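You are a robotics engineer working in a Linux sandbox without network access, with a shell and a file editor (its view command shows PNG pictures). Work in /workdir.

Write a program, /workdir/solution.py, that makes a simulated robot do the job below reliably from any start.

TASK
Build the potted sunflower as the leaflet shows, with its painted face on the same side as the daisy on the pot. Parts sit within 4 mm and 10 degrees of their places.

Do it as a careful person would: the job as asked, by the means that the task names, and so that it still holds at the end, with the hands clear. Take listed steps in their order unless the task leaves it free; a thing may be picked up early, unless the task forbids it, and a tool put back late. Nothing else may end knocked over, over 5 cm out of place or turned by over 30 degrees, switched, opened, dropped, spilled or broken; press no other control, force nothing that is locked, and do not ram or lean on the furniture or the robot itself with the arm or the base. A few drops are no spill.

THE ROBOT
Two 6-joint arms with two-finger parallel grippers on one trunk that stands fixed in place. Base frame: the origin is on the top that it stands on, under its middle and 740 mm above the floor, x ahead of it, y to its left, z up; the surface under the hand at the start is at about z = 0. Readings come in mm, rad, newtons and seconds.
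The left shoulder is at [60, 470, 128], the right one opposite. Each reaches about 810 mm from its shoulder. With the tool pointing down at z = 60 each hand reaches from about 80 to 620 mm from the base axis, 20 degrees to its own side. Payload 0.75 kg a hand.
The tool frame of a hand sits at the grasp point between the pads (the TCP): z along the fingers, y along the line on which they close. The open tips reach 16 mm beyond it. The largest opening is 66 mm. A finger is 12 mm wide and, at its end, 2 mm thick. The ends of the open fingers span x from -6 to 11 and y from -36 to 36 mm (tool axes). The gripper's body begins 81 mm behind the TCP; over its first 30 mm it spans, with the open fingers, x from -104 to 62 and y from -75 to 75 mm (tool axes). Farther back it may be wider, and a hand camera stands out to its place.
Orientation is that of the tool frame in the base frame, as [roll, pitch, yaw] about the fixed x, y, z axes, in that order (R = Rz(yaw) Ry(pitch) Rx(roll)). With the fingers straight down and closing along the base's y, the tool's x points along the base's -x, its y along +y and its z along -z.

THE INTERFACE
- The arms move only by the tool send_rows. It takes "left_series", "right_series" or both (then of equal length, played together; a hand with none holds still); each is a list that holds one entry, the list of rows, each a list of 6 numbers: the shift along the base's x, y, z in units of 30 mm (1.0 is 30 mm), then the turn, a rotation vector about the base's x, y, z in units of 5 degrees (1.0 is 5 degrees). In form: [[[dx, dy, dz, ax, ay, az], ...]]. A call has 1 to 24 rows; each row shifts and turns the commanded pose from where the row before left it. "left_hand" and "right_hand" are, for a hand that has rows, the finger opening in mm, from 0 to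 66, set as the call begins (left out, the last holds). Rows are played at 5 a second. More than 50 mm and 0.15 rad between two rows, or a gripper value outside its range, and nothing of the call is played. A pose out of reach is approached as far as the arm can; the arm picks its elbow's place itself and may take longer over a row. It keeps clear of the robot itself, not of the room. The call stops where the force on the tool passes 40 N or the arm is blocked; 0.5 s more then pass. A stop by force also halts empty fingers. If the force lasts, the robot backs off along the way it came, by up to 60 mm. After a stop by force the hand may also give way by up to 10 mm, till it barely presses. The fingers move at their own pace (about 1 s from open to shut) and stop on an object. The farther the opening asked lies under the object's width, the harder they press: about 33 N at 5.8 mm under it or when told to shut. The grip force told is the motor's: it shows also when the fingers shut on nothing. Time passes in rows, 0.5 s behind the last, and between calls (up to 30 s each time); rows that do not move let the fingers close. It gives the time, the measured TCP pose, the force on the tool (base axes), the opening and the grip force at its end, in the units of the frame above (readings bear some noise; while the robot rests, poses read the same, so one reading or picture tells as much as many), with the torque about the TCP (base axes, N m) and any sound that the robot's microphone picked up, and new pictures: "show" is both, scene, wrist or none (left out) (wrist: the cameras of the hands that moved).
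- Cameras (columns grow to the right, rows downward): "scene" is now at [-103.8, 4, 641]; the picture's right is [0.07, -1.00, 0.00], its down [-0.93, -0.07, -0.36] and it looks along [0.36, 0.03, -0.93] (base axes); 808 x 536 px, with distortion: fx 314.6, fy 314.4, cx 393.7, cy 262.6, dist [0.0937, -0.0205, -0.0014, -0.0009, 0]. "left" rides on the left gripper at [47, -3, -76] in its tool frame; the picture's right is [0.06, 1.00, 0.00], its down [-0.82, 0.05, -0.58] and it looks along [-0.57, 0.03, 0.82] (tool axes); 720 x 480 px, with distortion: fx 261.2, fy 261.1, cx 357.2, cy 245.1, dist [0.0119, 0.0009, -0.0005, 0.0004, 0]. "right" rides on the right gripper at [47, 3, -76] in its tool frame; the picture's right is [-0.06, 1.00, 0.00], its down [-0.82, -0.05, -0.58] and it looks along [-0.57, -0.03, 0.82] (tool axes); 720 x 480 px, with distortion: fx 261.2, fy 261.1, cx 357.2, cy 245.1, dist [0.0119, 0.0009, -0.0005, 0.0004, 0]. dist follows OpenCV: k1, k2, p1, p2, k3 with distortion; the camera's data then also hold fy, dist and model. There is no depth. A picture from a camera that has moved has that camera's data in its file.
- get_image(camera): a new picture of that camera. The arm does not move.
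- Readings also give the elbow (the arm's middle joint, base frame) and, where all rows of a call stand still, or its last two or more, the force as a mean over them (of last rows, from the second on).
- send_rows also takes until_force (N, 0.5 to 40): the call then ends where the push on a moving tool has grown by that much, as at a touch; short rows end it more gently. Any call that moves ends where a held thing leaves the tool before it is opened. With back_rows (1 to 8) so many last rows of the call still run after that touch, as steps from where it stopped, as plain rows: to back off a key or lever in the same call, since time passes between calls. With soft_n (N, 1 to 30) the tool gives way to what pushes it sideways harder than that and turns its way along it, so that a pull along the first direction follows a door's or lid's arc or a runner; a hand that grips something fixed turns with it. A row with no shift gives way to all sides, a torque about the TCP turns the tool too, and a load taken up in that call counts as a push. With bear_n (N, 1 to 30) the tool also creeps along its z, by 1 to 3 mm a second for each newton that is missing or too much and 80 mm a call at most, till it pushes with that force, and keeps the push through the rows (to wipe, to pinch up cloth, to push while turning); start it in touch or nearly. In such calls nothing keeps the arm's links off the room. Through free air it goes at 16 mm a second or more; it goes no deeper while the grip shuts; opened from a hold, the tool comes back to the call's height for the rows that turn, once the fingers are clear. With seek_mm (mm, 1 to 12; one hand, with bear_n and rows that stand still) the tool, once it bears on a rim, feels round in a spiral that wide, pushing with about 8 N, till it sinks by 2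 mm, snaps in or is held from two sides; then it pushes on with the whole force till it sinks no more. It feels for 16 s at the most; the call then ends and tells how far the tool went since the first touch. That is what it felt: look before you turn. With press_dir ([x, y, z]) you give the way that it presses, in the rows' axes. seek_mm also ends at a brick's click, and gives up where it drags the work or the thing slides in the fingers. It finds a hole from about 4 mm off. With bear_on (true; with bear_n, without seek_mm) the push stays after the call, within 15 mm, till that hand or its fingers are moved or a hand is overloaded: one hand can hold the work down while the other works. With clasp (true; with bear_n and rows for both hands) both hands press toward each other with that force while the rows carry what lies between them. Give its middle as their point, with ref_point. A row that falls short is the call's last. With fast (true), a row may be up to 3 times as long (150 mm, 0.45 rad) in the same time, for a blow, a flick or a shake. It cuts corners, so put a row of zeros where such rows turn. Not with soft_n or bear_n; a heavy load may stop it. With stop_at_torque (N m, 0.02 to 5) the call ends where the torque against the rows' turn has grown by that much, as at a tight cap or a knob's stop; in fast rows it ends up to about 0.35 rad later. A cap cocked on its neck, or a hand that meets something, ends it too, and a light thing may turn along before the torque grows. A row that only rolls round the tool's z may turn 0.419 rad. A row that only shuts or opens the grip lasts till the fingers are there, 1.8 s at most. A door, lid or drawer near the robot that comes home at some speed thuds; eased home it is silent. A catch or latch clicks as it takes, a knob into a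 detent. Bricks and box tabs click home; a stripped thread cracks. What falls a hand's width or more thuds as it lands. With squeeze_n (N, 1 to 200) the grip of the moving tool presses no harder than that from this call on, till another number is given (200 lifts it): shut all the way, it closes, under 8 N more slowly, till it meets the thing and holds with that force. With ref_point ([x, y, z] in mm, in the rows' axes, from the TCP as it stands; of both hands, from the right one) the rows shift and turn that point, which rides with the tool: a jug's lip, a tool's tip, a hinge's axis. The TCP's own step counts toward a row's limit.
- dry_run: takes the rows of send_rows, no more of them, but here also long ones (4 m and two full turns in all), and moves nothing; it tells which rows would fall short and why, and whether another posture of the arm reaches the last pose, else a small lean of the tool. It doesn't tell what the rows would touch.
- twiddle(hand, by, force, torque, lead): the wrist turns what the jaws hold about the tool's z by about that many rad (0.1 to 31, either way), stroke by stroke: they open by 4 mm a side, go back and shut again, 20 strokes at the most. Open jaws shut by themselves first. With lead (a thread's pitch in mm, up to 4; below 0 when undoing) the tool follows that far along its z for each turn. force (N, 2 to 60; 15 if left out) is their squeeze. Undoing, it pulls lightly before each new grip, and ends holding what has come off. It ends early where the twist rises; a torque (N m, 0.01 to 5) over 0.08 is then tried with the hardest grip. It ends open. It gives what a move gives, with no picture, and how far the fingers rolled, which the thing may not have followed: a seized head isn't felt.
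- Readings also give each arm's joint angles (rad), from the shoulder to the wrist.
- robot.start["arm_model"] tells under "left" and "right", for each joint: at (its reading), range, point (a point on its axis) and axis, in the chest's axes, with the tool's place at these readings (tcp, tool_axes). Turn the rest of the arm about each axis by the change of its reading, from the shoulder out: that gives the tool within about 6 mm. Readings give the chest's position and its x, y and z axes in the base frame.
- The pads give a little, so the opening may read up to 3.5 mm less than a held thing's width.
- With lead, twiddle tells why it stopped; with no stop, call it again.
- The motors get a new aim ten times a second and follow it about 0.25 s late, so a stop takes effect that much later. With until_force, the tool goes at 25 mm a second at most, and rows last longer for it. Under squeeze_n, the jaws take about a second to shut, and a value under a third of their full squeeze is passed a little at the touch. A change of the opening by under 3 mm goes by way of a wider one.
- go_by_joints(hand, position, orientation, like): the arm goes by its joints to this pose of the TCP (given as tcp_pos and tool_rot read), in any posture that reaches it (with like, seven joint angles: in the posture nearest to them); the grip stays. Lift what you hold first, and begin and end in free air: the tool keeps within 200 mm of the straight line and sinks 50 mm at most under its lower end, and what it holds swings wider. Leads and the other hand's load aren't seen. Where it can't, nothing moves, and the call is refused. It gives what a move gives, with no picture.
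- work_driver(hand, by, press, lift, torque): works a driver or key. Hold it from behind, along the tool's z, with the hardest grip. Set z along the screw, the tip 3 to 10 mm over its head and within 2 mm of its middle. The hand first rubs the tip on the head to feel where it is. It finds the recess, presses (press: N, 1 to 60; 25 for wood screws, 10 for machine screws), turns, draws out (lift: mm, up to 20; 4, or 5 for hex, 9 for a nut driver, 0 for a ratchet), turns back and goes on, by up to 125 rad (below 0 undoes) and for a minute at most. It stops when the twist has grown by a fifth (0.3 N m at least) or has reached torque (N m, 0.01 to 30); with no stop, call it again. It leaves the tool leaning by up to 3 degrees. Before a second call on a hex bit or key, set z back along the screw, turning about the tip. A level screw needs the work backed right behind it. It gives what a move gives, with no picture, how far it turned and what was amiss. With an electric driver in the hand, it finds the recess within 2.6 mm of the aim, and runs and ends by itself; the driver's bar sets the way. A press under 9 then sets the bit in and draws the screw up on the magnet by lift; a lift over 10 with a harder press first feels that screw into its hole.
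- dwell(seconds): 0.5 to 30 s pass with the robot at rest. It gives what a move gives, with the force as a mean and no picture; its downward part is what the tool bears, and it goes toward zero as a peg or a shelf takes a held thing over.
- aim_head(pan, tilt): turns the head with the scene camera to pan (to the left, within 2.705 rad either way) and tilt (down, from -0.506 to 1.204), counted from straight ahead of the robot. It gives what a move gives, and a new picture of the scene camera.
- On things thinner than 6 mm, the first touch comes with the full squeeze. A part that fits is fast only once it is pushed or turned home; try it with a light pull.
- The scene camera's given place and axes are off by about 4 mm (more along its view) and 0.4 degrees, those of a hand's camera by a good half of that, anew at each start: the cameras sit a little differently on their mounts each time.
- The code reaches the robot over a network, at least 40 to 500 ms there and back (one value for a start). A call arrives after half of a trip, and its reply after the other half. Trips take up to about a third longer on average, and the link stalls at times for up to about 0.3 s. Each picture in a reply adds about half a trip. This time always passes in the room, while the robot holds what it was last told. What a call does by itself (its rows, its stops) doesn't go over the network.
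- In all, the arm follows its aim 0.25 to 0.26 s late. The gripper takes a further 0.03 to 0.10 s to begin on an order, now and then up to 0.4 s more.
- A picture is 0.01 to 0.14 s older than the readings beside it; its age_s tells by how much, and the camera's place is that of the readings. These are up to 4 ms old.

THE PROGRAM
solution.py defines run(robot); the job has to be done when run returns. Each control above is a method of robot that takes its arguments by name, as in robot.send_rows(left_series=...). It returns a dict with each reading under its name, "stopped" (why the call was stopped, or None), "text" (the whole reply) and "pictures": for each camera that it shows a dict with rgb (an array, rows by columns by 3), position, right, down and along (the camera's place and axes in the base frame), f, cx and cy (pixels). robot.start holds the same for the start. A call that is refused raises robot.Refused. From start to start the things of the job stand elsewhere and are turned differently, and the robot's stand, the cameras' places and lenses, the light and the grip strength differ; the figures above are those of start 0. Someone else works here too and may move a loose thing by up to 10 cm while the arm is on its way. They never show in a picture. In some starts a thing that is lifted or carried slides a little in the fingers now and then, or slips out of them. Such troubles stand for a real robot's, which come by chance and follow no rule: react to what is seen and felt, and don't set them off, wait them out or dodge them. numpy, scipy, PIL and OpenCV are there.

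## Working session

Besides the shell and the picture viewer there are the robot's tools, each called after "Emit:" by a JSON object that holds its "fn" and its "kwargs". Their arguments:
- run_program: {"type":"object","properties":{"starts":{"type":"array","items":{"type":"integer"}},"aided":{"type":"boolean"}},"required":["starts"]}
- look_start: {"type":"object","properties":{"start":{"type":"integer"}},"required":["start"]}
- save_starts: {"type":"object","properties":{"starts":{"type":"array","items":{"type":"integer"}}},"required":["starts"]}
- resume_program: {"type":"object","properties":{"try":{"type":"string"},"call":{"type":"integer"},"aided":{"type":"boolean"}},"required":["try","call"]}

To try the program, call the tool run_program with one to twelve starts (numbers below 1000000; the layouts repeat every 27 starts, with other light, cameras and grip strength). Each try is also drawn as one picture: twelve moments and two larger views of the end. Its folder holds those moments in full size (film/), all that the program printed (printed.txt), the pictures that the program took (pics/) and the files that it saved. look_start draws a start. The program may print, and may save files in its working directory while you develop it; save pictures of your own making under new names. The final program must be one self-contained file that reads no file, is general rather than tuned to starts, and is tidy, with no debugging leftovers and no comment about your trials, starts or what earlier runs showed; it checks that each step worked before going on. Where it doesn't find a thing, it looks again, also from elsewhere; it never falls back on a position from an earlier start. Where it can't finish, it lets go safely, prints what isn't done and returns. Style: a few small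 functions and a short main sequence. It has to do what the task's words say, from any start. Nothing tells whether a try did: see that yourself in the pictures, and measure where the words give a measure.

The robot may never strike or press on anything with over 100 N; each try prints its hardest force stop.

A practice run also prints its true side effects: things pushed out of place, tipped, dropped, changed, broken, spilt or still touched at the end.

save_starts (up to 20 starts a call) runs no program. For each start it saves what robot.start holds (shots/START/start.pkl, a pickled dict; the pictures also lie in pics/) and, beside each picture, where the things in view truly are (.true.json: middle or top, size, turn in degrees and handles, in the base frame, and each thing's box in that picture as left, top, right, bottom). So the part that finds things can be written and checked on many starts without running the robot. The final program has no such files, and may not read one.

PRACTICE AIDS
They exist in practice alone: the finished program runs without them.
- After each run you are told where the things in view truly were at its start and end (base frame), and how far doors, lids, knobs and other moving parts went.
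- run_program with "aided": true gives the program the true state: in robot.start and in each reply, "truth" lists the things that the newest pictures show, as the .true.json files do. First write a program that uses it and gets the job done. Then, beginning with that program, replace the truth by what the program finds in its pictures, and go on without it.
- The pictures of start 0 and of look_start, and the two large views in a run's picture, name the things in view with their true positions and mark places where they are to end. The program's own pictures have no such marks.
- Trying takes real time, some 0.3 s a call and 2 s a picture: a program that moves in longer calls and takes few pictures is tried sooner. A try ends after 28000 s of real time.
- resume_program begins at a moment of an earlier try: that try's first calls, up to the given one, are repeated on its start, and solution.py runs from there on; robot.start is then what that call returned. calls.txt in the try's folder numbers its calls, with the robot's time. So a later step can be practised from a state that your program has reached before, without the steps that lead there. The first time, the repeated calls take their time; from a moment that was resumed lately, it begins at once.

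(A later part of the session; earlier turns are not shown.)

View /workdir/runs/012_start21/film.png

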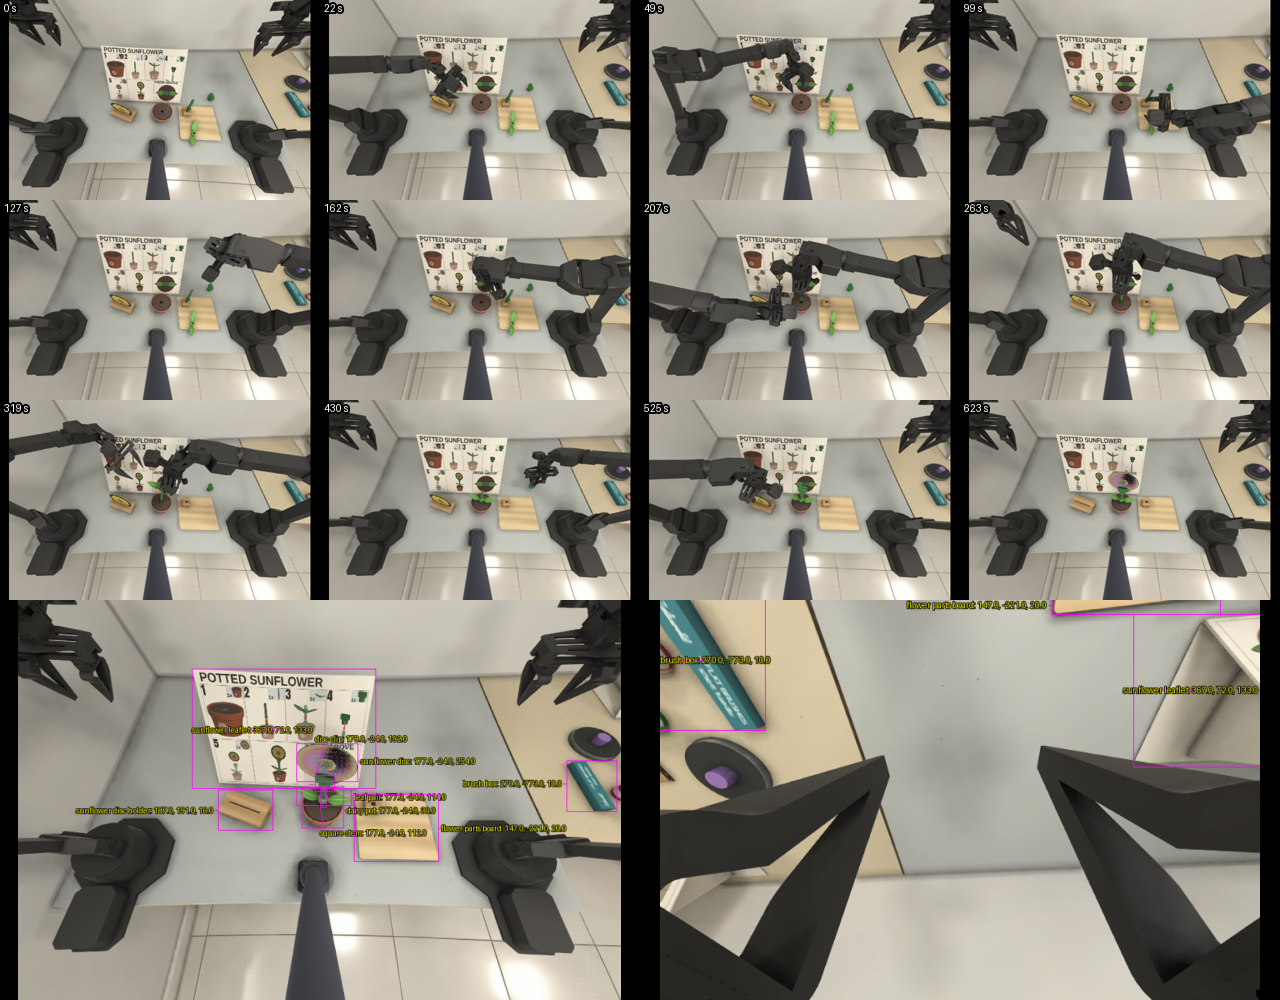

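```bash
cd /workdir && wc -l src/*.py dev/harness.py && cat src/a_geo.py src/b_shapes.py src/c_see.py
```

```text
   87 src/a_geo.py
   50 src/b_shapes.py
  271 src/c_see.py
  129 src/d_arm.py
  195 src/e_plan.py
  172 src/f_find.py
  238 src/g_build.py
   83 dev/harness.py
 1225 total
"""Builds the potted sunflower: stem into the pot, leaves and clip onto the stem, disc into the clip.

The hands lie some degrees off their readings, so each arm first calibrates itself on the pot. Every
pose then comes from fitting the outlines of simple solids to the pictures. Lengths are in mm.
"""
import collections
import itertools
import math

import cv2
import numpy as np
from numpy.linalg import inv, norm
from scipy.ndimage import gaussian_filter1d
from scipy.spatial import ConvexHull, cKDTree
from scipy.spatial.distance import cdist
from scipy.spatial.transform import Rotation

# ---------------------------------------------------------------- poses and solids

X, Y, Z = np.eye(3)
REST = np.zeros(3)


def pose(turn=REST, shift=REST):
    """A 4 x 4 pose from a rotation vector in degrees and a shift."""
    matrix = np.eye(4)
    matrix[:3, :3] = cv2.Rodrigues(np.radians(np.asarray(turn, float)))[0]
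    matrix[:3, 3] = shift
    return matrix


def framed(axes, origin):
    return pose(Rotation.from_matrix(np.transpose(axes)).as_rotvec(degrees=True), origin)


def turn_of(matrix):
    return np.degrees(cv2.Rodrigues(matrix[:3, :3])[0][:, 0])


def gap(goal, now):
    """The turn (degrees) and the shift that lead from one pose to another, in base axes."""
    return np.r_[turn_of(goal @ inv(now)), goal[:3, 3] - now[:3, 3]]


def moved(matrix, points):
    return np.asarray(points) @ matrix[:3, :3].T + matrix[:3, 3]


def lifted(matrix, height):
    return pose(shift=height * Z) @ matrix


def tilt_of(matrix):
    return np.degrees(np.arccos(np.clip(matrix[2, 2], -1, 1)))


def yaw_of(matrix):
    return np.degrees(np.arctan2(matrix[1, 0] - matrix[0, 1], matrix[0, 0] + matrix[1, 1]))


def block(xs, ys, zs, bevel=0.0):
    """The corners of a box whose edges are cut back by the bevel."""
    corners = np.array(list(itertools.product(xs, ys, zs)), float)
    inward = bevel * np.sign(corners.mean(0) - corners)
    return np.unique(np.vstack([corners + inward * (1 - axis) for axis in np.eye(3)]), axis=0)


def lathe(*rings, sides=40):
    """The corners of a round solid given as (radius, height) pairs."""
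    angles = np.arange(sides) * 2 * np.pi / sides
    return np.vstack([np.c_[r * np.cos(angles), r * np.sin(angles), np.full(sides, z)] for r, z in rings])


def skin(shape, spacing):
    """Points spread over a shape's surface."""
    points = []
    for _, _, corners in shape:
        for a, b, c in corners[ConvexHull(corners, qhull_options="QJ").simplices]:
            parts = int(max(norm(a - b), norm(a - c), norm(b - c)) / spacing) + 1
            u, v = np.tril_indices(parts + 1)
            points.append(a + (np.outer(u - v, b - a) + np.outer(v, c - a)) / parts)
    points = np.vstack([corners for _, _, corners in shape] + points)
    return points[np.unique(np.round(points / spacing) @ [1, 1e3, 1e6], return_index=True)[1]]


class Trouble(Exception):
    """A step did not work."""


# ---------------------------------------------------------------- the things' shapes
# A shape lists convex solids as (layer, tint, corners). In a picture a higher layer hides a lower one;
# a solid without a tint is only an obstacle. Every part stands on its origin with the leaves' plane
# along x and the daisy's side toward -y; the disc has its origin in its middle.

def blade(side):
    widths = {0: 2, 0.05: 5.1, 0.13: 9.2, 0.25: 12.8, 0.4: 14.3, 0.55: 14, 0.7: 10.6, 0.85: 6.6, 1: 1.3}
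    return np.array([[side * (11 + 54.9 * along - 0.39 * skin), edge * width, 5.9 + 24.2 * along + 0.92 * skin]
                     for along, width in widths.items() for edge in (-1, 1) for skin in (-1.25, 1.25)])


def drawing(points):
    return moved(pose(61 * X, (0, -96.5, 3)), np.c_[np.array(points)[:, :2], np.zeros(len(points))])


def square(half, *heights):
    return block((-half, half), (-half, half), heights)


POT = [(2, "clay", lathe((51.6, 58.6), (53.1, 74.6), (51.8, 76.1), sides=48)),
       (2, "clay", lathe((37.9, 0), (38.9, 1.5), (48.3, 58))), (3, "dark", square(5.45, 71.6))]
STEM = [(4, "green", square(4.95, 0, 150)), (4, "green", lathe((11, 62), (11, 64), sides=24))]
LEAVES = [(4, "green", lathe((10.7, 0), (11.9, 1.2), (11.9, 17.7), (10.7, 18.9), sides=24)),
          (4, "green", blade(1)), (4, "green", blade(-1)), (5, "dark", square(5.37, 18.9))]
CLIP = [(4, "green", block((-19.7, 19.7), (-7.7, 7.7), (19, 41), bevel=1.4)),
        (4, "green", lathe((11.7, 0), (12.9, 1.2), (12.9, 18.5), (11.7, 19.7), sides=24))]
DISC = [(6, "any", moved(pose(90 * X), lathe((60, -0.6), (60, 0.6), sides=60)))]
BOARD = [(0, None, square(22, 9, 39)), (0, None, block((-145, 45), (-155, 45), (0, 9)))]
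HOLDER = [(0, None, block((-65, 65), (-35, 35), (0, 32)))]
LEAFLET = [(1, "dark", drawing([(side * x - 151, y) for side in (-1, 1) for x, y in ((18, 151), (31, 157), (46, 224), (22, 236))])),
           (1, "dark", drawing(lathe((52.7, 0), sides=20) + (125.5, 66.9, 0))),
           (0, None, np.vstack([block((-210, 210), (-97, 97), [0]), block((-210, 210), [48], [265])]))]
SHOULDERS = [(0, None, lathe((110, 0), (70, 80), (55, 165)) + (60, y, 0)) for y in (-470, 470)]
MAST = [(0, None, lathe((48, 0), (36, 140))), (0, None, np.vstack([lathe((24, 90)), lathe((24, 570)) - 162 * X]))]

FINGER = np.vstack([block((-0.95, 8.94), (-0.2, 1.7), [15.5]), block((-27.1, 26), [7.15], [-54.2]),
                    block((-27.1, 22.4), [32.5], [-54.2])])
KNUCKLE = block((-27, 33), (6, 30), (-75, -55))
HAND = [(9, None, corners) for corners in (
    block((-28, 30), (-75, 75), (-115, -78)), block((-108, -28), (-28, 28), (-135, -80)),
    block((30, 62), (-14, 14), (-100, -62)), lathe((42, -115), (48, -235), sides=12))]
PAD = np.array([3.5, 0, 8])       # the middle of the grip in the tool frame
CAMERA = np.array([47, 0, -76])


def fingers(opening):
    return [(layer, tint, (corners + Y * opening / 2) * [1, side, 1])
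            for side in (-1, 1) for layer, tint, corners in ((8, "dark", FINGER), (9, None, KNUCKLE))]


# ---------------------------------------------------------------- seeing

class Guess:
    """Six unknown numbers, expected to lie within their spread of zero."""

    def __init__(self, spread):
        self.spread, self.value = np.array(spread, float), np.zeros(6)

    def pose(self):
        return pose(self.value[:3], self.value[3:])


def loose(degrees, millimetres):
    return Guess([degrees] * 3 + [millimetres] * 3)


class Thing:
    """A shape with a pose in the base frame or, while an arm holds it, in that arm's tool frame."""

    def __init__(self, shape, frame, arm=None):
        self.shape, self.frame, self.arm, self.guess, self.cloud = shape, frame, arm, loose(0.01, 0.01), None
        self.middle = shape[0][2].mean(0)

    def local(self):
        """The pose with the guess, which turns a held thing about the pads and any other about its middle."""
        if self.arm:
            return pose(shift=PAD) @ self.guess.pose() @ pose(shift=-PAD) @ self.frame
        return self.frame @ pose(shift=self.middle) @ self.guess.pose() @ pose(shift=-self.middle)

    def pose(self, reading=None):
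        return self.arm.tool(reading) @ self.local() if self.arm else self.local()

    def centre(self):
        return moved(self.pose(), self.middle)

    def doubt(self, guess):
        """Takes the pose found so far as the start of a new guess."""
        self.frame, self.guess = self.local(), guess
        return guess

    def points(self):
        if self.cloud is None:
            self.cloud = skin(self.shape, 4 if self.shape[0][0] > 1 else 7)
        return self.cloud


class Shot:
    """One picture with the readings that go with it."""

    def __init__(self, picture, reading, arms, arm=None):
        self.lens, self.reading, self.arm = picture, reading, arm
        self.told = framed([picture["right"], picture["down"], picture["along"]], picture["position"])
        self.slack = loose(0.1, 0.4) if arm else loose(0.4, 4)
        self.hands = [Thing(fingers(each.read("grip_width", reading)) + HAND * (each is not arm), pose(), each) for each in arms]
        self.rgb = picture["rgb"].astype(np.float32)
        smooth = cv2.GaussianBlur(self.rgb, (0, 0), 0.8)
        red, green, blue = cv2.split(smooth)
        self.tints = {
            "green": np.clip(((green - np.maximum(red, blue)) / (green + 25) - 0.05) / 0.15, 0, 1),
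            "clay": np.clip(((red - green) / (red + 25) - 0.13) / 0.12, 0, 1),
            "yellow": np.clip(((2 * green - red - blue) / (green + 25) - 0.12) / 0.15, 0, 1) * (red > green),
            "dark": -np.log((red + green + blue) / 3 + 15) / 0.8,
            "any": np.log(smooth + 15) / 0.8,
        }

    def camera(self):
        if not self.arm:
            return self.told @ self.slack.pose()
        return self.arm.amend(self.reading) @ self.told @ self.arm.mount.pose() @ self.slack.pose()

    def relative(self, thing):
        """A thing's pose in the camera's frame; what rides on the same hand is spared the slack."""
        seen = inv(self.camera()) @ thing.pose(self.reading)
        return self.slack.pose() @ seen if self.arm and thing.arm is self.arm else seen

    def project(self, points):
        """Pixels of points in the camera's frame."""
        flat = points[..., :2] / np.maximum(points[..., 2:], 2)
        x, y = flat[..., :1], flat[..., 1:]
        k1, k2, p1, p2, _ = self.lens["dist"]
        r2 = np.minimum(x * x + y * y, 3)
        bent = flat * (1 + k1 * r2 + k2 * r2 * r2 + 2 * (p2 * x + p1 * y) * (r2 < 3)) + r2 * [p2, p1]
        return bent * [self.lens["f"], self.lens["fy"]] + [self.lens["cx"], self.lens["cy"]]

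    def pixels(self, points):
        return self.project(moved(inv(self.camera()), points))

    def ground(self, pixels, height):
        """Where the rays through these pixels cross a level plane."""
        lens = np.array([[self.lens["f"], 0, self.lens["cx"]], [0, self.lens["fy"], self.lens["cy"]], [0, 0, 1]])
        flat = cv2.undistortPoints(np.array(pixels, float).reshape(-1, 1, 2), lens, np.array(self.lens["dist"], float))
        camera = self.camera()
        rays = np.c_[flat[:, 0], np.ones(len(flat))] @ camera[:3, :3].T
        return camera[:3, 3] + rays * (height - camera[2, 3]) / np.minimum(rays[:, 2:], -1e-3)


def sample(image, pixels, how=cv2.INTER_LINEAR):
    return cv2.remap(image, pixels.astype(np.float32), None, how, borderMode=cv2.BORDER_REPLICATE)


def contrast(inside, outside):
    """How much a tint falls off, or how much a full colour changes."""
    return inside - outside if inside.ndim == 2 else norm(inside - outside, axis=2)


def rim(corners):
    """Those corners of a solid (camera's frame) that make its outline, in their order."""
    corners = corners[corners[:, 2] > 3]
    if len(corners) < 3:
        return corners[:0]
    return corners[cv2.convexHull(np.float32(300 * corners[:, :2] / corners[:, 2:]), returnPoints=False)[:, 0]]


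def layers(shot, things):
    """A picture of which layer is uppermost at each pixel."""
    image = np.zeros(shot.rgb.shape[:2], np.uint8)
    solids = [(layer, moved(seen, corners)) for thing in dict.fromkeys([*things, *shot.hands]) for seen in [shot.relative(thing)]
              for layer, _, corners in thing.shape]
    for layer, corners in sorted(solids, key=lambda solid: solid[0]):
        ring = rim(corners)
        if layer and len(ring):
            cv2.fillConvexPoly(image, np.int32(shot.project(ring) * 8), layer, shift=3)
    image[:2] = image[-2:] = image[:, :2] = image[:, -2:] = 255
    return image


def outline(shot, thing, mask, spacing=2.5):
    """Yields for each solid its tint and the points, pixels and outward normals of its visible outline."""
    seen = shot.relative(thing)
    for layer, tint, corners in thing.shape:
        ring = rim(moved(seen, corners))
        if not tint or len(ring) < 3:
            continue
        ring = np.vstack([ring, ring[:1]])
        steps = np.diff(shot.project(ring), axis=0)
        lengths = norm(steps, axis=1) + 1e-9
        ends = np.cumsum(lengths)
        along = np.arange(spacing / 2, ends[-1], max(spacing, ends[-1] / 250))
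        if len(along) < 3:
            continue
        side = np.searchsorted(ends, along)
        back = ((ends[side] - along) / lengths[side])[:, None]
        points = back * ring[side] + (1 - back) * ring[side + 1]
        pixels, normals = shot.project(points), steps[side, ::-1] * [1, -1] / lengths[side, None]
        near = sample(mask, pixels[:, None] + normals[:, None] * [[-1], [1.8], [3]], cv2.INTER_NEAREST)
        free = (near[:, 0] <= layer) & (near[:, 1:] < layer).all(1)
        if free.any():
            yield tint, points[free], pixels[free], normals[free]


def find_edges(shot, tint, pixels, normals, reach):
    """How far along each normal the tint ends, and whether such an edge is there at all."""
    steps = np.arange(-reach - 1.5, reach + 2)
    profile = sample(shot.tints[tint], pixels[:, None] + normals[:, None] * steps[:, None])
    drops = contrast(profile[:, :-3], profile[:, 3:])
    places = steps[:-3] + 1.5
    best = np.argmax(np.minimum(drops, 1.2) * np.exp(-0.5 * (places / reach) ** 2), axis=1)
    offsets, fine = places[best], np.arange(-2, 2.1, 0.5)
    for _ in range(2):
        colours = sample(shot.rgb, pixels[:, None] + normals[:, None] * (offsets[:, None] + fine)[..., None])
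        change = ((colours[:, 2:] - colours[:, :-2]) ** 2).sum(2) ** 2 + 1e-6
        offsets = offsets + change @ fine[1:-1] / change.sum(1)
    return offsets, drops[np.arange(len(best)), best] > 0.3


def measure(shot, thing, mask, reach):
    """The outline's misfit in pixels, its slope by a small motion in the camera's frame, and what was found."""
    found = [(points, normals, *find_edges(shot, tint, pixels, normals, reach))
             for tint, points, pixels, normals in outline(shot, thing, mask)]
    if not found:
        return np.zeros(0), np.zeros((0, 6)), np.zeros(0, bool)
    points, normals, offsets, there = map(np.concatenate, zip(*found))
    slope = np.c_[normals, -(normals * points[:, :2]).sum(1) / points[:, 2]] * shot.lens["f"] / points[:, 2:]
    return offsets, np.c_[np.cross(points, slope), slope], there


def leverage(shot, thing, guesses):
    """How the thing moves in the camera's frame with each unknown number."""
    before, result = inv(shot.relative(thing)), np.zeros((6, 6 * len(guesses)))
    used = [shot.slack, thing.guess] + [g for arm in (shot.arm, thing.arm) if arm for g in (arm.offsets, arm.mount)]
    for index, guess in enumerate(guesses):
        for axis in range(6 * (guess in used)):
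            guess.value[axis] += 1e-4
            step = shot.relative(thing) @ before
            guess.value[axis] -= 1e-4
            result[:, 6 * index + axis] = np.r_[step[2, 1], step[0, 2], step[1, 0], step[:3, 3]] / 1e-4
    return result


def fit(sights, guesses, others=(), reaches=(6, 4, 3, 2, 2)):
    """Adjusts the guesses till each (shot, thing) pair's outline lies on the edges in the picture.

    Returns for each pair how many outline points are in view and how many of them lie on an edge.
    """
    shots = list(dict.fromkeys(shot for shot, _ in sights))
    things = list(dict.fromkeys([thing for _, thing in sights] + list(others)))
    guesses = list(guesses) + [shot.slack for shot in shots]
    spread = np.concatenate([guess.spread for guess in guesses] + [np.full(len(sights), 0.3)])
    for reach in reaches:
        masks = {shot: layers(shot, things) for shot in shots}
        rows, misfits, counts = [], [], []
        for (shot, thing), swell in zip(sights, np.eye(len(sights))):
            offsets, slopes, there = measure(shot, thing, masks[shot], reach)
            rows.append(np.c_[slopes[there] @ leverage(shot, thing, guesses), np.tile(swell, (there.sum(), 1))])
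            misfits.append(offsets[there])
            counts.append((len(offsets), np.sum(there & (abs(offsets) < 1.2))))
        rows, misfits = np.vstack(rows), np.concatenate(misfits)
        values = np.concatenate([guess.value for guess in guesses] + [np.zeros(len(sights))])
        step = np.zeros(len(values))
        for scale in np.geomspace(reach, max(0.5, reach / 8), 5):
            weighted = rows.T / (1 + ((misfits - rows @ step) / scale) ** 2) ** 2 / max(0.6, scale / 2) ** 2
            step = np.linalg.solve(weighted @ rows + np.diag(spread ** -2.0), weighted @ misfits - values / spread ** 2)
        for guess, change in zip(guesses, step[:6 * len(guesses)].reshape(-1, 6)):
            guess.value += change
    return np.array(counts)


def slide(shot, thing, mask, reach, stride=2.0):
    """Slides the outline over the picture; returns the best match (0 to 1) and its shift in pixels."""
    grid = np.arange(-(reach // stride), reach // stride + 1) * stride
    shifts = np.stack(np.meshgrid(grid, grid), -1).reshape(-1, 2)
    score, count = np.zeros(len(shifts)), 0
    for tint, _, pixels, normals in outline(shot, thing, mask, spacing=1.5 * stride):
        inside, outside = (sample(shot.tints[tint], (pixels + side * stride * normals)[:, None] + shifts) for side in (-0.8, 1.1))
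        score += np.clip(contrast(inside, outside), -0.3, 1).sum(0)
        count += len(pixels)
    best = np.argmax(score - 1e-3 * norm(shifts, axis=1))
    return score[best] / max(count, 10), shifts[best]


def aim(shot, thing, reach):
    """Turns the camera's slack so that the thing's outline comes to lie where it matches best."""
    score, shift = slide(shot, thing, layers(shot, [thing]), reach)
    centre = moved(shot.relative(thing), thing.middle)
    before = centre / centre[2]
    after = before + np.r_[shift / shot.lens["f"], 0]
    shot.slack.value[:3] += np.degrees(np.cross(after / norm(after), before / norm(before)))
    return score


def candidates(shot, shape, tint, rests, known):
    """The poses of a shape that best explain a patch of its tint, with their scores."""
    taken = cv2.dilate(layers(shot, [thing for thing in known if thing.shape is not LEAFLET]), np.ones((3, 3))) > 0
    patches = cv2.morphologyEx(np.uint8((shot.tints[tint] > 0.5) & ~taken), cv2.MORPH_CLOSE, np.ones((5, 5)))
    _, _, boxes, middles = cv2.connectedComponentsWithStats(patches)
    found = []
    for rest, yaws in rests:
        if found and max(score for score, _ in found) > 0.8:
            break
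        thing = Thing(shape, rest)
        level = thing.centre()[2]
        for (_, _, width, height, area), middle in zip(boxes[1:], middles[1:]):
            spot = shot.ground(middle, level)[0]
            scale = shot.lens["f"] / norm(spot - shot.camera()[:3, 3])
            if area < 150 * scale ** 2 or not on_bench(spot, known):
                continue
            for yaw in yaws:
                thing.frame = pose(yaw * Z) @ rest
                thing.frame[:3, 3] += spot - thing.centre()
                stride = max(2, 3 * scale)
                score, shift = slide(shot, thing, layers(shot, [thing]), max(width, height) / 3 + 2 * stride, stride)
                found.append((score, pose(shift=shot.ground(middle + shift, level)[0] - spot) @ thing.frame))
    return sorted(found, key=lambda entry: -entry[0])


def on_bench(spot, known):
    """Whether a spot lies between the arms and not behind the leaflet."""
    hidden = any(abs(x) < 215 and y > -92 for thing in known if thing.shape is LEAFLET for x, y, _ in [moved(inv(thing.pose()), spot)])
    return -100 < spot[0] < 600 and abs(spot[1]) < 520 and not hidden
```

```bash
cd /workdir && cat src/d_arm.py src/e_plan.py
```

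```text
# ---------------------------------------------------------------- the arms

def swing(about_z, about_y):
    cz, sz, cy, sy = math.cos(about_z), math.sin(about_z), math.cos(about_y), math.sin(about_y)
    return np.array([[cz * cy, -sz, cz * sy], [sz * cy, cz, sz * sy], [-sy, 0, cy]])


class Arm:
    """One arm: its kinematics, the errors of its readings and its plain motions."""
    JOINTS = [0, 1, 3, 4, 5, 6]
    LOWEST = np.array([-2.2, -0.9, 0.5, -2.6, 0.3, -2.9])
    HIGHEST = np.array([2.2, 1.1, 2.85, 2.6, 2.1, 2.9])
    UPPER_ARM, FOREARM, HAND = np.array([59.55, 0, 300]), 300, 199.75

    def __init__(self, bench, side):
        start = bench.robot.start
        model = start["arm_model"][side]
        self.bench, self.side = bench, side
        self.shoulder = np.add(model["point"][1], start["chest position"])
        self.signs = np.where([1, 0, 0, 1, 0, 1], np.sign(model["axis"][0][2]), 1)
        self.offsets, self.mount = Guess([1.2, 1.2, 1.2, 3, 3, 3]), loose(0.3, 2.5)
        self.command = self.joints()

    def read(self, name, reading=None):
        return (reading or self.bench.reading)[f"{self.side}_{name}"]

    def joints(self, reading=None):
        return np.array(self.read("joint angles", reading))[self.JOINTS]

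    def chain(self, joints):
        """The tool's pose, the joints' axes, and the elbow and wrist, for angles without errors."""
        waist, shoulder, elbow, twist, bend, roll = joints * self.signs
        upper, fore, tool = swing(waist, shoulder), swing(waist, shoulder + elbow), np.eye(4)
        hand, middle = fore @ swing(twist, bend), self.shoulder + upper @ self.UPPER_ARM
        wrist = middle + self.FOREARM * fore[:, 2]
        tool[:3, :3], tool[:3, 3] = hand @ swing(roll, 0), wrist + self.HAND * hand[:, 2]
        return tool, np.array([Z, upper[:, 1], upper[:, 1], fore[:, 2], hand[:, 1], hand[:, 2]]), middle, wrist

    def posture(self, joints):
        """The same, as it truly is when the motors read these angles."""
        return self.chain(joints + np.radians(self.offsets.value))

    def true(self, joints):
        return self.posture(joints)[0]

    def amend(self, reading=None):
        """Turns a pose as it is read into the true one."""
        joints = self.joints(reading)
        return self.true(joints) @ inv(self.chain(joints)[0])

    def tool(self, reading=None):
        roll, pitch, yaw = self.read("tool_rot", reading)
        told = pose(np.degrees(roll) * X, self.read("tcp_pos", reading))
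        told[:3, :3] = swing(yaw, pitch) @ told[:3, :3]
        return self.amend(reading) @ told

    def toward(self, goal, joints, now=None):
        """The change of the joints that takes the tool to a pose nearby."""
        tool, axes, elbow, wrist = self.posture(joints)
        levers = tool[:3, 3] - [self.shoulder, self.shoulder, elbow, wrist, wrist, wrist]
        slopes = np.c_[np.degrees(axes), np.cross(axes, levers)] * self.signs[:, None]
        return np.linalg.solve(slopes @ slopes.T + np.eye(6), slopes @ gap(goal, tool if now is None else now))

    def solve(self, goal):
        """The joint angles that bring the tool to a pose, or None."""
        x, y, z = reach = goal[:3, 3] - self.HAND * goal[:3, 2] - self.shoulder
        upper, crook, far = norm(self.UPPER_ARM), math.atan2(self.UPPER_ARM[0], self.UPPER_ARM[2]), norm(reach)
        if not 100 < far < upper + self.FOREARM:
            return None
        waist, elbow = math.atan2(y, x), math.acos((far ** 2 - upper ** 2 - self.FOREARM ** 2) / (2 * upper * self.FOREARM))
        shoulder = math.atan2(math.hypot(x, y), z) - math.asin(self.FOREARM * math.sin(elbow) / far)
        hand = swing(waist, shoulder + elbow).T @ goal[:3, :3]
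        joints = np.array([waist, shoulder - crook, elbow + crook, math.atan2(hand[1, 2], hand[0, 2]),
                           math.acos(np.clip(hand[2, 2], -1, 1)), math.atan2(hand[2, 1], -hand[2, 0])])
        joints = joints * self.signs - np.radians(self.offsets.value)
        return joints if np.all((joints > self.LOWEST) & (joints < self.HIGHEST)) else None

    def send(self, commands, opening=None):
        """Plays commanded joint angles, a row for each."""
        poses = [self.chain(joints)[0] for joints in [self.command, *commands]]
        rows = [(np.roll(gap(b, a), 3) / [30, 30, 30, 5, 5, 5]).tolist() for a, b in zip(poses, poses[1:])]
        grip = {} if opening is None else {self.side + "_hand": opening}
        for first in range(0, len(rows), 24):
            self.bench.call("send_rows", **{self.side + "_series": [rows[first:first + 24]]}, **grip)
        self.command = commands[-1]

    def grip(self, opening):
        self.send([self.command] * 6, opening)

    def follow(self, corners, pace=40):
        """Goes through these joint angles, at so many mm a row."""
        commands = [self.command]
        for corner in corners:
            way = np.linspace(commands[-1], corner, 9)
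            poses = [self.chain(joints)[0] for joints in way]
            steps = np.array([gap(b, a) for a, b in zip(poses, poses[1:])])
            rows = 8 * max(norm(steps[:, 3:], axis=1).max(), 5 * norm(steps[:, :3], axis=1).max()) / pace
            commands += [*np.linspace(way[0], corner, int(rows) + 2)[1:], corner]
        self.send(commands[1:])

    def glide(self, goal, stride, resistance=9):
        """Goes straight to a pose in strides, making up for the lag; False if something pushes back."""
        last = self.tool()
        way, calm = gap(goal, last), np.array(self.read("force"))
        strides = int(max(norm(way[3:]), 3 * norm(way[:3])) / stride) + 1
        for _ in range(strides):
            ahead = pose(way[:3] / strides) @ last
            ahead[:3, 3] = last[:3, 3] + way[3:] / strides
            step = self.toward(ahead, self.joints(), last) + 0.5 * self.toward(last, self.joints(), self.tool())
            self.send([self.command + step])
            last = ahead
            if (calm - self.read("force")) @ way[3:] > resistance * norm(way[3:]):
                return False
        return True

    def settle(self, goal, across=0.9, along=1.8):
        """Creeps up on a pose; the joints stick and slip, so it stops as soon as it is near enough."""
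        for tries in range(10):
            miss = gap(goal, self.tool()) / (1 + tries / 10)
            if norm(miss[3:5]) < across and abs(miss[5]) < along and norm(miss[:3]) < 1:
                return
            gain = np.clip(norm(miss[3:]) / 8, 0.45, 0.8)
            self.send([self.command + gain * self.toward(goal, self.joints(), self.tool())])

    def relax(self):
        """Stops pressing."""
        self.send([self.joints()] * 2)


# ---------------------------------------------------------------- moving among the things

OPEN = 66
FINGER_SKIN, HAND_SKIN = skin(fingers(0)[2:], 4), skin(HAND, 10)
LIMB_SKIN = skin([(0, None, block(*[(-40, 40)] * 3, bevel=20))], 18)


class Bench:
    """The robot, and what is known of the things in front of it."""

    def __init__(self, robot):
        self.robot, self.reading, self.dice = robot, robot.start, np.random.default_rng(0)
        self.arms = self.left, self.right = Arm(self, "left"), Arm(self, "right")
        self.things, self.built = {"robot": Thing(MAST + SHOULDERS, pose())}, []
        self.walls = np.array([680, 595])      # the walls stand beyond these x and y

    def other(self, arm):
        return self.left if arm is self.right else self.right

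    def load(self, arm):
        return [thing for thing in self.things.values() if thing.arm is arm]

    def call(self, control, **arguments):
        """Calls the robot and keeps its readings; a call that is cut short is trouble."""
        try:
            self.reading = getattr(self.robot, control)(**arguments)
        except self.robot.Refused as refusal:
            raise Trouble(f"a call was refused: {refusal}") from refusal
        if self.reading["stopped"] or "out of reach" in self.reading["text"]:
            for arm in self.arms:
                arm.command = arm.joints()
            raise Trouble(self.reading["stopped"] or "a pose was out of reach")

    def shoot(self, *arms):
        """A picture from the camera of each of these hands."""
        self.call("send_rows", **{arm.side + "_series": [[[0] * 6]] for arm in arms}, show="wrist")
        return [Shot(self.reading["pictures"][arm.side], self.reading, self.arms, arm) for arm in arms]

    def overview(self):
        self.call("aim_head", pan=0.0, tilt=1.1)
        return Shot(self.reading["pictures"]["scene"], self.reading, self.arms)


def hand_points(bench, arm, opening=None):
    """Points of an arm's load, fingers and hand, in its tool frame."""
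    apart = Y * (arm.read("grip_width") if opening is None else opening) / 2
    return np.vstack([moved(thing.local(), thing.points()) for thing in bench.load(arm)]
                     + [(FINGER_SKIN + apart) * [1, side, 1] for side in (-1, 1)] + [HAND_SKIN])


def bulk(bench, arm, joints):
    """Points of a whole arm at these joint angles."""
    tool, _, elbow, wrist = arm.posture(joints)
    limbs = np.vstack([np.linspace(arm.shoulder, elbow, 6), np.linspace(elbow, wrist, 6)])
    return np.vstack([moved(tool, hand_points(bench, arm))] + [LIMB_SKIN + limb for limb in limbs])


class Room:
    """What one arm has to keep clear of: the things, and the other arm where it is and where it is bound."""
    ALONG = np.linspace(0, 1, 8)[:, None]

    def __init__(self, bench, arm, opening=None, without=(), bound=()):
        other, self.arm, self.walls = bench.other(arm), arm, bench.walls
        things = [thing for thing in bench.things.values() if not thing.arm and thing not in without]
        self.tree = cKDTree(np.vstack([moved(thing.pose(), thing.points()) for thing in things]
                                      + [bulk(bench, other, joints) for joints in [other.joints(), *bound]]),
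                            leafsize=32, compact_nodes=False, balanced_tree=False)
        self.hand = hand_points(bench, arm, opening)
        self.body = np.arange(len(self.hand)) >= len(self.hand) - len(HAND_SKIN)
        self.cells, self.cell_of = np.unique(np.round(self.hand / 20) * 20, axis=0, return_inverse=True)

    def distances(self, points, limit):
        return np.minimum(self.tree.query(points, distance_upper_bound=limit)[0], points[:, 2] + 3)

    def clearance(self, joints, enough=20, fine=1.0):
        """The arm's least distance from anything, up to enough; that of the fingers and their load counts fine times."""
        tool, axes, elbow, wrist = self.arm.posture(joints)
        cells, (x, y, _), upper = moved(tool, self.cells), axes[1], elbow - self.arm.shoulder
        near = (self.distances(cells, enough + 24) < enough + 24)[self.cell_of.ravel()]
        hand = self.distances(moved(tool, self.hand[near]), enough + 6)
        heel = elbow[1] + 0.2 * x * upper[2] + 38 * abs(y) + 12      # the back corner of the upper arm
        return min(np.where(self.body[near], hand - 6, hand * fine).min(initial=enough),
                   self.distances(elbow + self.ALONG * (wrist - elbow), enough + 48).min() - 48,
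                   cdist(cells, elbow - self.ALONG * upper).min() - 65,
                   (self.walls - cells[:, :2]).min() - 10, 5 * (self.walls[1] - heel),
                   (wrist - self.arm.shoulder) @ [y, -x, 0] - 110)

    def rise(self, joints):
        """The joint angles straight above these at which the arm is clear, or as high as it reaches."""
        tool = self.arm.true(joints)
        for height in range(10, 160, 10):
            higher = self.arm.solve(lifted(tool, height))
            if higher is None or height > 35 and self.clearance(joints) > 17:
                break
            joints = higher
        return joints

    def comfort(self, tool, headroom=35):
        """How much room the arm has, from things and from its joints' limits, on its way down to a pose."""
        way = [self.arm.solve(lifted(tool, height)) for height in np.linspace(0, headroom, 3)]
        if any(joints is None for joints in way):
            return -1
        limits = 3 + 80 * min(np.min(way - Arm.LOWEST), np.min(Arm.HIGHEST - way))
        return min(limits, *(self.clearance(joints, 16, 2.5) for joints in way))


def span(a, b):
    """About how far the hand sweeps between two sets of joint angles."""
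    return norm((a - b) * [550, 550, 400, 230, 230, 110], axis=-1)


def route(bench, room, goal, margin, trials):
    """Joint angles that lead to the goal clear of everything, or None; ways are grown from both ends."""
    arm, ends = room.arm, np.array([room.arm.joints(), goal])
    tight, trees = [room.clearance(end, margin + 2) - 2 for end in ends], [[[end]] for end in ends]

    def clear(a, b):
        way = bench.dice.permutation(np.linspace(a, b, int(span(a, b) / 15) + 2))
        return all(room.clearance(joints, margin) >= min(margin, *(tight + 0.15 * span(ends, joints))) for joints in way)

    for trial in range(trials):
        own, others = trees[trial % 2], trees[1 - trial % 2]
        way = own[bench.dice.integers(len(own))]
        if trial:
            tool, (up, back) = arm.true(way[-1]), bench.dice.uniform(-30, 110, 2).clip(0)
            via = way[-1] + arm.toward(lifted(tool @ pose(shift=-back * Z), up), way[-1])
            way = way + [np.clip(bench.dice.normal(via, min(0.2, 0.005 * trial)), Arm.LOWEST, Arm.HIGHEST)]
            if not clear(*way[-2:]):
                continue
            own.append(way)
        for other in sorted(others, key=lambda other: span(other[-1], way[-1]))[:2]:
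            if clear(way[-1], other[-1]):
                corners = other + way[::-1] if trial % 2 else way + other[::-1]
                for index in range(len(corners) - 2, 0, -1):
                    if clear(corners[index - 1], corners[index + 1]):
                        del corners[index]
                return corners[1:]
    return None


def travel(bench, arm, goal):
    """Takes the arm to these joint angles."""
    room = Room(bench, arm)
    corners = goal is not None and (route(bench, room, goal, 20, 300) or route(bench, room, goal, 10, 500))
    if not corners:
        raise Trouble(f"the {arm.side} arm finds no clear way")
    arm.follow(corners)


def withdraw(bench, arm):
    """Lifts the hand straight out from among the things, gently at first if it holds something."""
    top = arm.true(Room(bench, arm).rise(arm.joints()))
    if bench.load(arm) and not arm.glide(lifted(arm.tool(), min(28, gap(top, arm.tool())[5])), 6, 22):
        raise Trouble(f"the {arm.side} hand is held down")
    arm.glide(top, 15, 22)
    if not bench.load(arm):
        arm.grip(OPEN)


def upright(heading, lean, point):
    """A tool pose with the fingers down, swung by the lean toward the heading."""
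    return pose(heading * Z, point) @ pose((180 - lean) * Y)


def park(bench, arm):
    """Takes the arm out of the way and out of the head's view of the things."""
    goal = arm.solve(upright(0, 0, (310, np.sign(arm.shoulder[1]) * 440, 290)))
    if span(goal, arm.joints()) > 60:
        travel(bench, arm, goal)


def look(bench, arm, point, distance, elevation, seen=(), margin=15, toward=None, rolled=0, bound=()):
    """Takes a picture of a point from about this distance and elevation, from another side than before."""
    room, staying, wishes, ways = Room(bench, arm), Room(bench, arm, bound=bound), [], 0
    sides = [shot.camera()[:2, 3] - point[:2] for shot in seen]
    for _ in range(700):
        heading, roll = bench.dice.uniform(-180, 180, 2)
        farther, steeper = abs(bench.dice.normal(0, 55)), bench.dice.normal(0, 14)
        ray = pose(heading * Z, point) @ pose((90 + elevation + steeper) * Y) @ pose(roll * Z, (0, 0, -distance - farther))
        apart = [abs((heading - np.degrees(np.arctan2(-y, -x)) + 180) % 360 - 180) for x, y in sides]
        cost = farther / 40 + abs(steeper) / 12 + abs(roll - rolled) / 120 - min([80] + [min(a, 200 - a) for a in apart]) / 20
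        if toward is not None:
            cost += abs((heading - toward + 180) % 360 - 180) / 25
        wishes.append((cost, ray))
    for _, ray in sorted(wishes, key=lambda wish: wish[0]):
        joints = arm.solve(ray @ pose(20 * Y) @ pose(shift=-CAMERA))
        sight = np.linspace(ray[:3, 3], point, 12)[:7]
        if ways < 8 and joints is not None and staying.clearance(joints, margin) >= margin and room.distances(sight, 16).min() > 15:
            corners, ways = route(bench, room, joints, margin + 5, 80), ways + 1
            if corners:
                arm.follow(corners)
                return bench.shoot(arm)[0]
    raise Trouble(f"the {arm.side} hand finds no place to look from")
```

```bash
cd /workdir && cat src/f_find.py
```

```text
# ---------------------------------------------------------------- finding the things

def resting(shape, turn, level=4):
    """The pose of a shape that is turned over like this and lies on a level."""
    frame = pose(turn)
    return lifted(frame, level - min(moved(frame, corners)[:, 2].min() for _, _, corners in shape))


KINDS = {   # name: shape, tint of its patch, and the poses and yaws in which it may stand or lie
    "pot": (POT, "clay", [(pose(), [0])]),
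    "leaflet": (LEAFLET, "clay", [(pose(), range(-126, -53, 3))]),
    "disc": (DISC, "yellow", [(pose(shift=70 * Z), range(-180, 0, 8))]),
    "leaves": (LEAVES, "green", [(resting(LEAVES, REST), range(0, 180, 10)), (resting(LEAVES, 90 * X), range(0, 360, 10))]),
    "stem": (STEM, "green", [(resting(STEM, REST, 11), [0, 30, 60]), (resting(STEM, 94 * X), range(0, 360, 8))]),
    "clip": (CLIP, "green", [(resting(CLIP, REST), range(0, 180, 20)), (resting(CLIP, 75 * X), range(0, 360, 20))]),
}


def share(counts):
    """What part of the outline in view lies on edges."""
    total, matched = np.sum(counts, axis=0)
    return matched / max(total, 30)


def match(bench, shots, spreads, starts=8):
    """Fits things, each within its spread, to pictures; starts afresh while the worst one fits poorly."""
    sights, best = [(shot, thing) for shot in shots for thing in spreads], (-1, [])
    guesses = [thing.doubt(Guess(spread)) for thing, spread in spreads.items()]
    unknowns = guesses + [shot.slack for shot in shots]
    for _ in range(starts):
        counts = fit(sights, guesses, bench.things.values(), reaches=(12, 8, 6, 4, 3, 2, 2))
        shares = [share(counts[index::len(guesses)]) for index in range(len(guesses))]
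        best = max(best, (min(shares), [guess.value.copy() for guess in unknowns]), key=lambda entry: entry[0])
        if min(shares) > 0.6:
            break
        guess = guesses[np.argmin(shares)]
        guess.value = bench.dice.normal(0, 1.5 * guess.spread)
    for guess, value in zip(unknowns, best[1]):
        guess.value = value * (best[0] > 0.45)
    return best[0]


def record(bench, name, thing):
    """Notes where a thing is, and with it the stand that it is still in."""
    bench.things[name], frame = thing, thing.pose()
    if name == "stem" and tilt_of(frame) < 10 and frame[2, 3] < 20:
        bench.things["board"] = Thing(BOARD, pose(((yaw_of(frame) + 45) % 90 - 45) * Z, frame[:3, 3] * [1, 1, 0]))
    if name == "disc" and abs(frame[2, 3] - 70) < 10:
        bench.things["holder"] = Thing(HOLDER, pose(yaw_of(frame) * Z, frame[:3, 3] * [1, 1, 0]))


def wide_views(bench):
    """Pictures of the bench: from the head first and, while more are asked for, from the free hands."""
    yield bench.overview()
    for x, y in ((150, -200), (150, 200), (150, 0), (0, -150), (0, 150), (330, -330), (330, 300)):
        arm = bench.left if y > 0 else bench.right
        if not bench.load(arm):
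            yield look(bench, arm, np.array([x, y, 0.0]), 380, 75, margin=35)
            park(bench, arm)


def survey(bench, names, wanted):
    """Finds these things roughly, and looks on from elsewhere till the wanted ones are among them."""
    missing = list(names)
    for shot in wide_views(bench):
        for name in list(missing):
            known = [thing for key, thing in bench.things.items() if key not in missing]
            found = candidates(shot, *KINDS[name], known)
            if found and found[0][0] > 0.42:
                record(bench, name, Thing(KINDS[name][0], found[0][1]))
                missing.remove(name)
        if not set(missing) & set(wanted):
            return
    raise Trouble(f"not to be seen: {', '.join(missing)}")


def calibrate(bench, arms):
    """Looks at the pot from all round, and fits its pose and these arms' errors to the pictures."""
    pot, sights, shots, errors = bench.things["pot"], [], [], []
    for arm in arms:
        own = []
        errors += [arm.offsets, arm.mount]
        for distance, elevation, rolled in ((260, 60, 0), (230, 40, 0), (210, 65, 70), (210, 30, -50),
                                            (150, 80, 0), (200, 30, 50), (190, 60, -90), (200, 25, 150)):
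            shot = look(bench, arm, pot.centre() - 20 * Z, distance, elevation, own[-2:], 35 - 5 * min(len(own), 3), rolled=rolled)
            if not own:
                sights.append((shot, shot.hands[bench.arms.index(arm)]))
                fit(sights[-1:], [arm.mount], reaches=(24, 16, 10, 6, 4, 2))
            if aim(shot, pot, 70) > 0.35:
                own.append(shot)
                sights.append((shot, pot))
                fit([sight for sight in sights if sight[0] in own], errors[-2:], bench.things.values(), reaches=(6, 3))
        if len(own) < 6:
            raise Trouble("the pot is not where it was seen")
        shots += own
        park(bench, arm)
    spread = [0.01, 0.01, 30, 8, 8, 0.01]
    fit(sights, [pot.doubt(Guess(spread))] + errors, bench.things.values(), reaches=(4, 3, 2))
    pot.doubt(Guess(spread))
    pot.frame = pot.frame @ pose(daisy_turn(bench, shots) * Z)
    counts = fit(sights, [pot.guess] + errors, bench.things.values(), reaches=(3, 2, 2, 2))
    if sum(share([count]) < 0.55 for count in counts) > len(arms):
        raise Trouble("the pictures of the pot do not agree")


def daisy_turn(bench, shots):
    """By how many degrees the daisy lies off the pot's -y."""
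    pot, turns = bench.things["pot"], np.arange(-180, 180, 2)
    outward = np.c_[np.sin(np.radians(turns)), -np.cos(np.radians(turns)), 0 * turns]
    wall = moved(pot.pose(), [outward * (38.7 + height / 6) + height * Z for height in range(20, 44, 2)])
    normals, white, weight = (outward - Z / 6) @ pot.pose()[:3, :3].T, 0, 0.3
    for shot in shots:
        rays, pixels = shot.camera()[:3, 3] - wall, shot.pixels(wall)
        facing = np.maximum((rays * normals).sum(2) / norm(rays, axis=2) - 0.2, 0)
        facing *= sample(layers(shot, bench.things.values()), pixels, cv2.INTER_NEAREST) == POT[0][0]
        white, weight = white + (facing * (1 - sample(shot.tints["clay"], pixels))).sum(0), weight + facing.sum(0)
    profile = gaussian_filter1d(white / weight, 5, mode="wrap")
    if profile.max() < 0.3:
        raise Trouble("the daisy is not to be seen")
    return turns[np.argmax(profile)]


def find_wall(bench):
    """Finds the dark seam between the bench and the wall on the left."""
    shot, ys = bench.shoot(bench.left)[0], np.arange(560, 700)
    strip = np.array([[[x, y, 0] for y in ys] for x in range(200, 360, 5)])
    profile = np.median(sample(shot.tints["dark"], shot.pixels(strip)), axis=0)
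    ridge = gaussian_filter1d(profile, 2) - gaussian_filter1d(profile, 12)
    if ridge.max() > 0.05:
        bench.walls[1] = ys[np.argmax(ridge)] - 5


def shows_face(shots, disc):
    """Whether the disc's -y side is the one with the yellow petals."""
    petals, votes = moved(disc.pose() @ pose(90 * X), lathe((30, 0), (36, 0), (42, 0))), 0
    for shot in shots:
        eye = moved(inv(disc.pose()), shot.camera()[:3, 3])
        votes -= eye[1] / norm(eye) * (sample(shot.tints["yellow"], shot.pixels(petals)[None]).mean() - 0.4)
    return votes > 0


def locate(bench, name):
    """Finds a part's pose exactly, from a few pictures of the nearer hand's camera."""
    shape, tint, rests = KINDS[name]
    rough, shots, best = bench.things[name], [], (0.5, None)
    arm = bench.left if rough.centre()[1] > 0 else bench.right
    for elevation in (60, 40, 50):
        toward = yaw_of(rough.pose()) + 90 if name == "disc" else None
        shots.append(look(bench, arm, rough.centre(), 140 if name == "clip" else 180, elevation, shots, toward=toward))

    def starts():
        yield rough.pose()
        others = [thing for thing in bench.things.values() if thing is not rough]
        for shot in shots:
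            yield from (frame for _, frame in candidates(shot, shape, tint, rests, others)[:3])

    for frame in starts():
        thing = Thing(shape, frame)
        guess = thing.doubt(Guess([15, 0.01 if name == "disc" else 15, 15, 10, 10, 10]))
        others = [other for other in bench.things.values() if other is not rough]
        counts = fit([(shot, thing) for shot in shots], [guess], others, reaches=(16, 12, 8, 6, 4, 3, 2, 2))
        best = max(best, (share(counts), thing), key=lambda entry: entry[0])
        if best[0] > 0.65:
            break
    if not best[1]:
        del bench.things[name]
        raise Trouble(f"the {name} is not where it was seen")
    frame = best[1].pose()
    record(bench, name, Thing(shape, frame if name != "disc" or shows_face(shots, best[1]) else frame @ pose(180 * Z)))
    return shots
```

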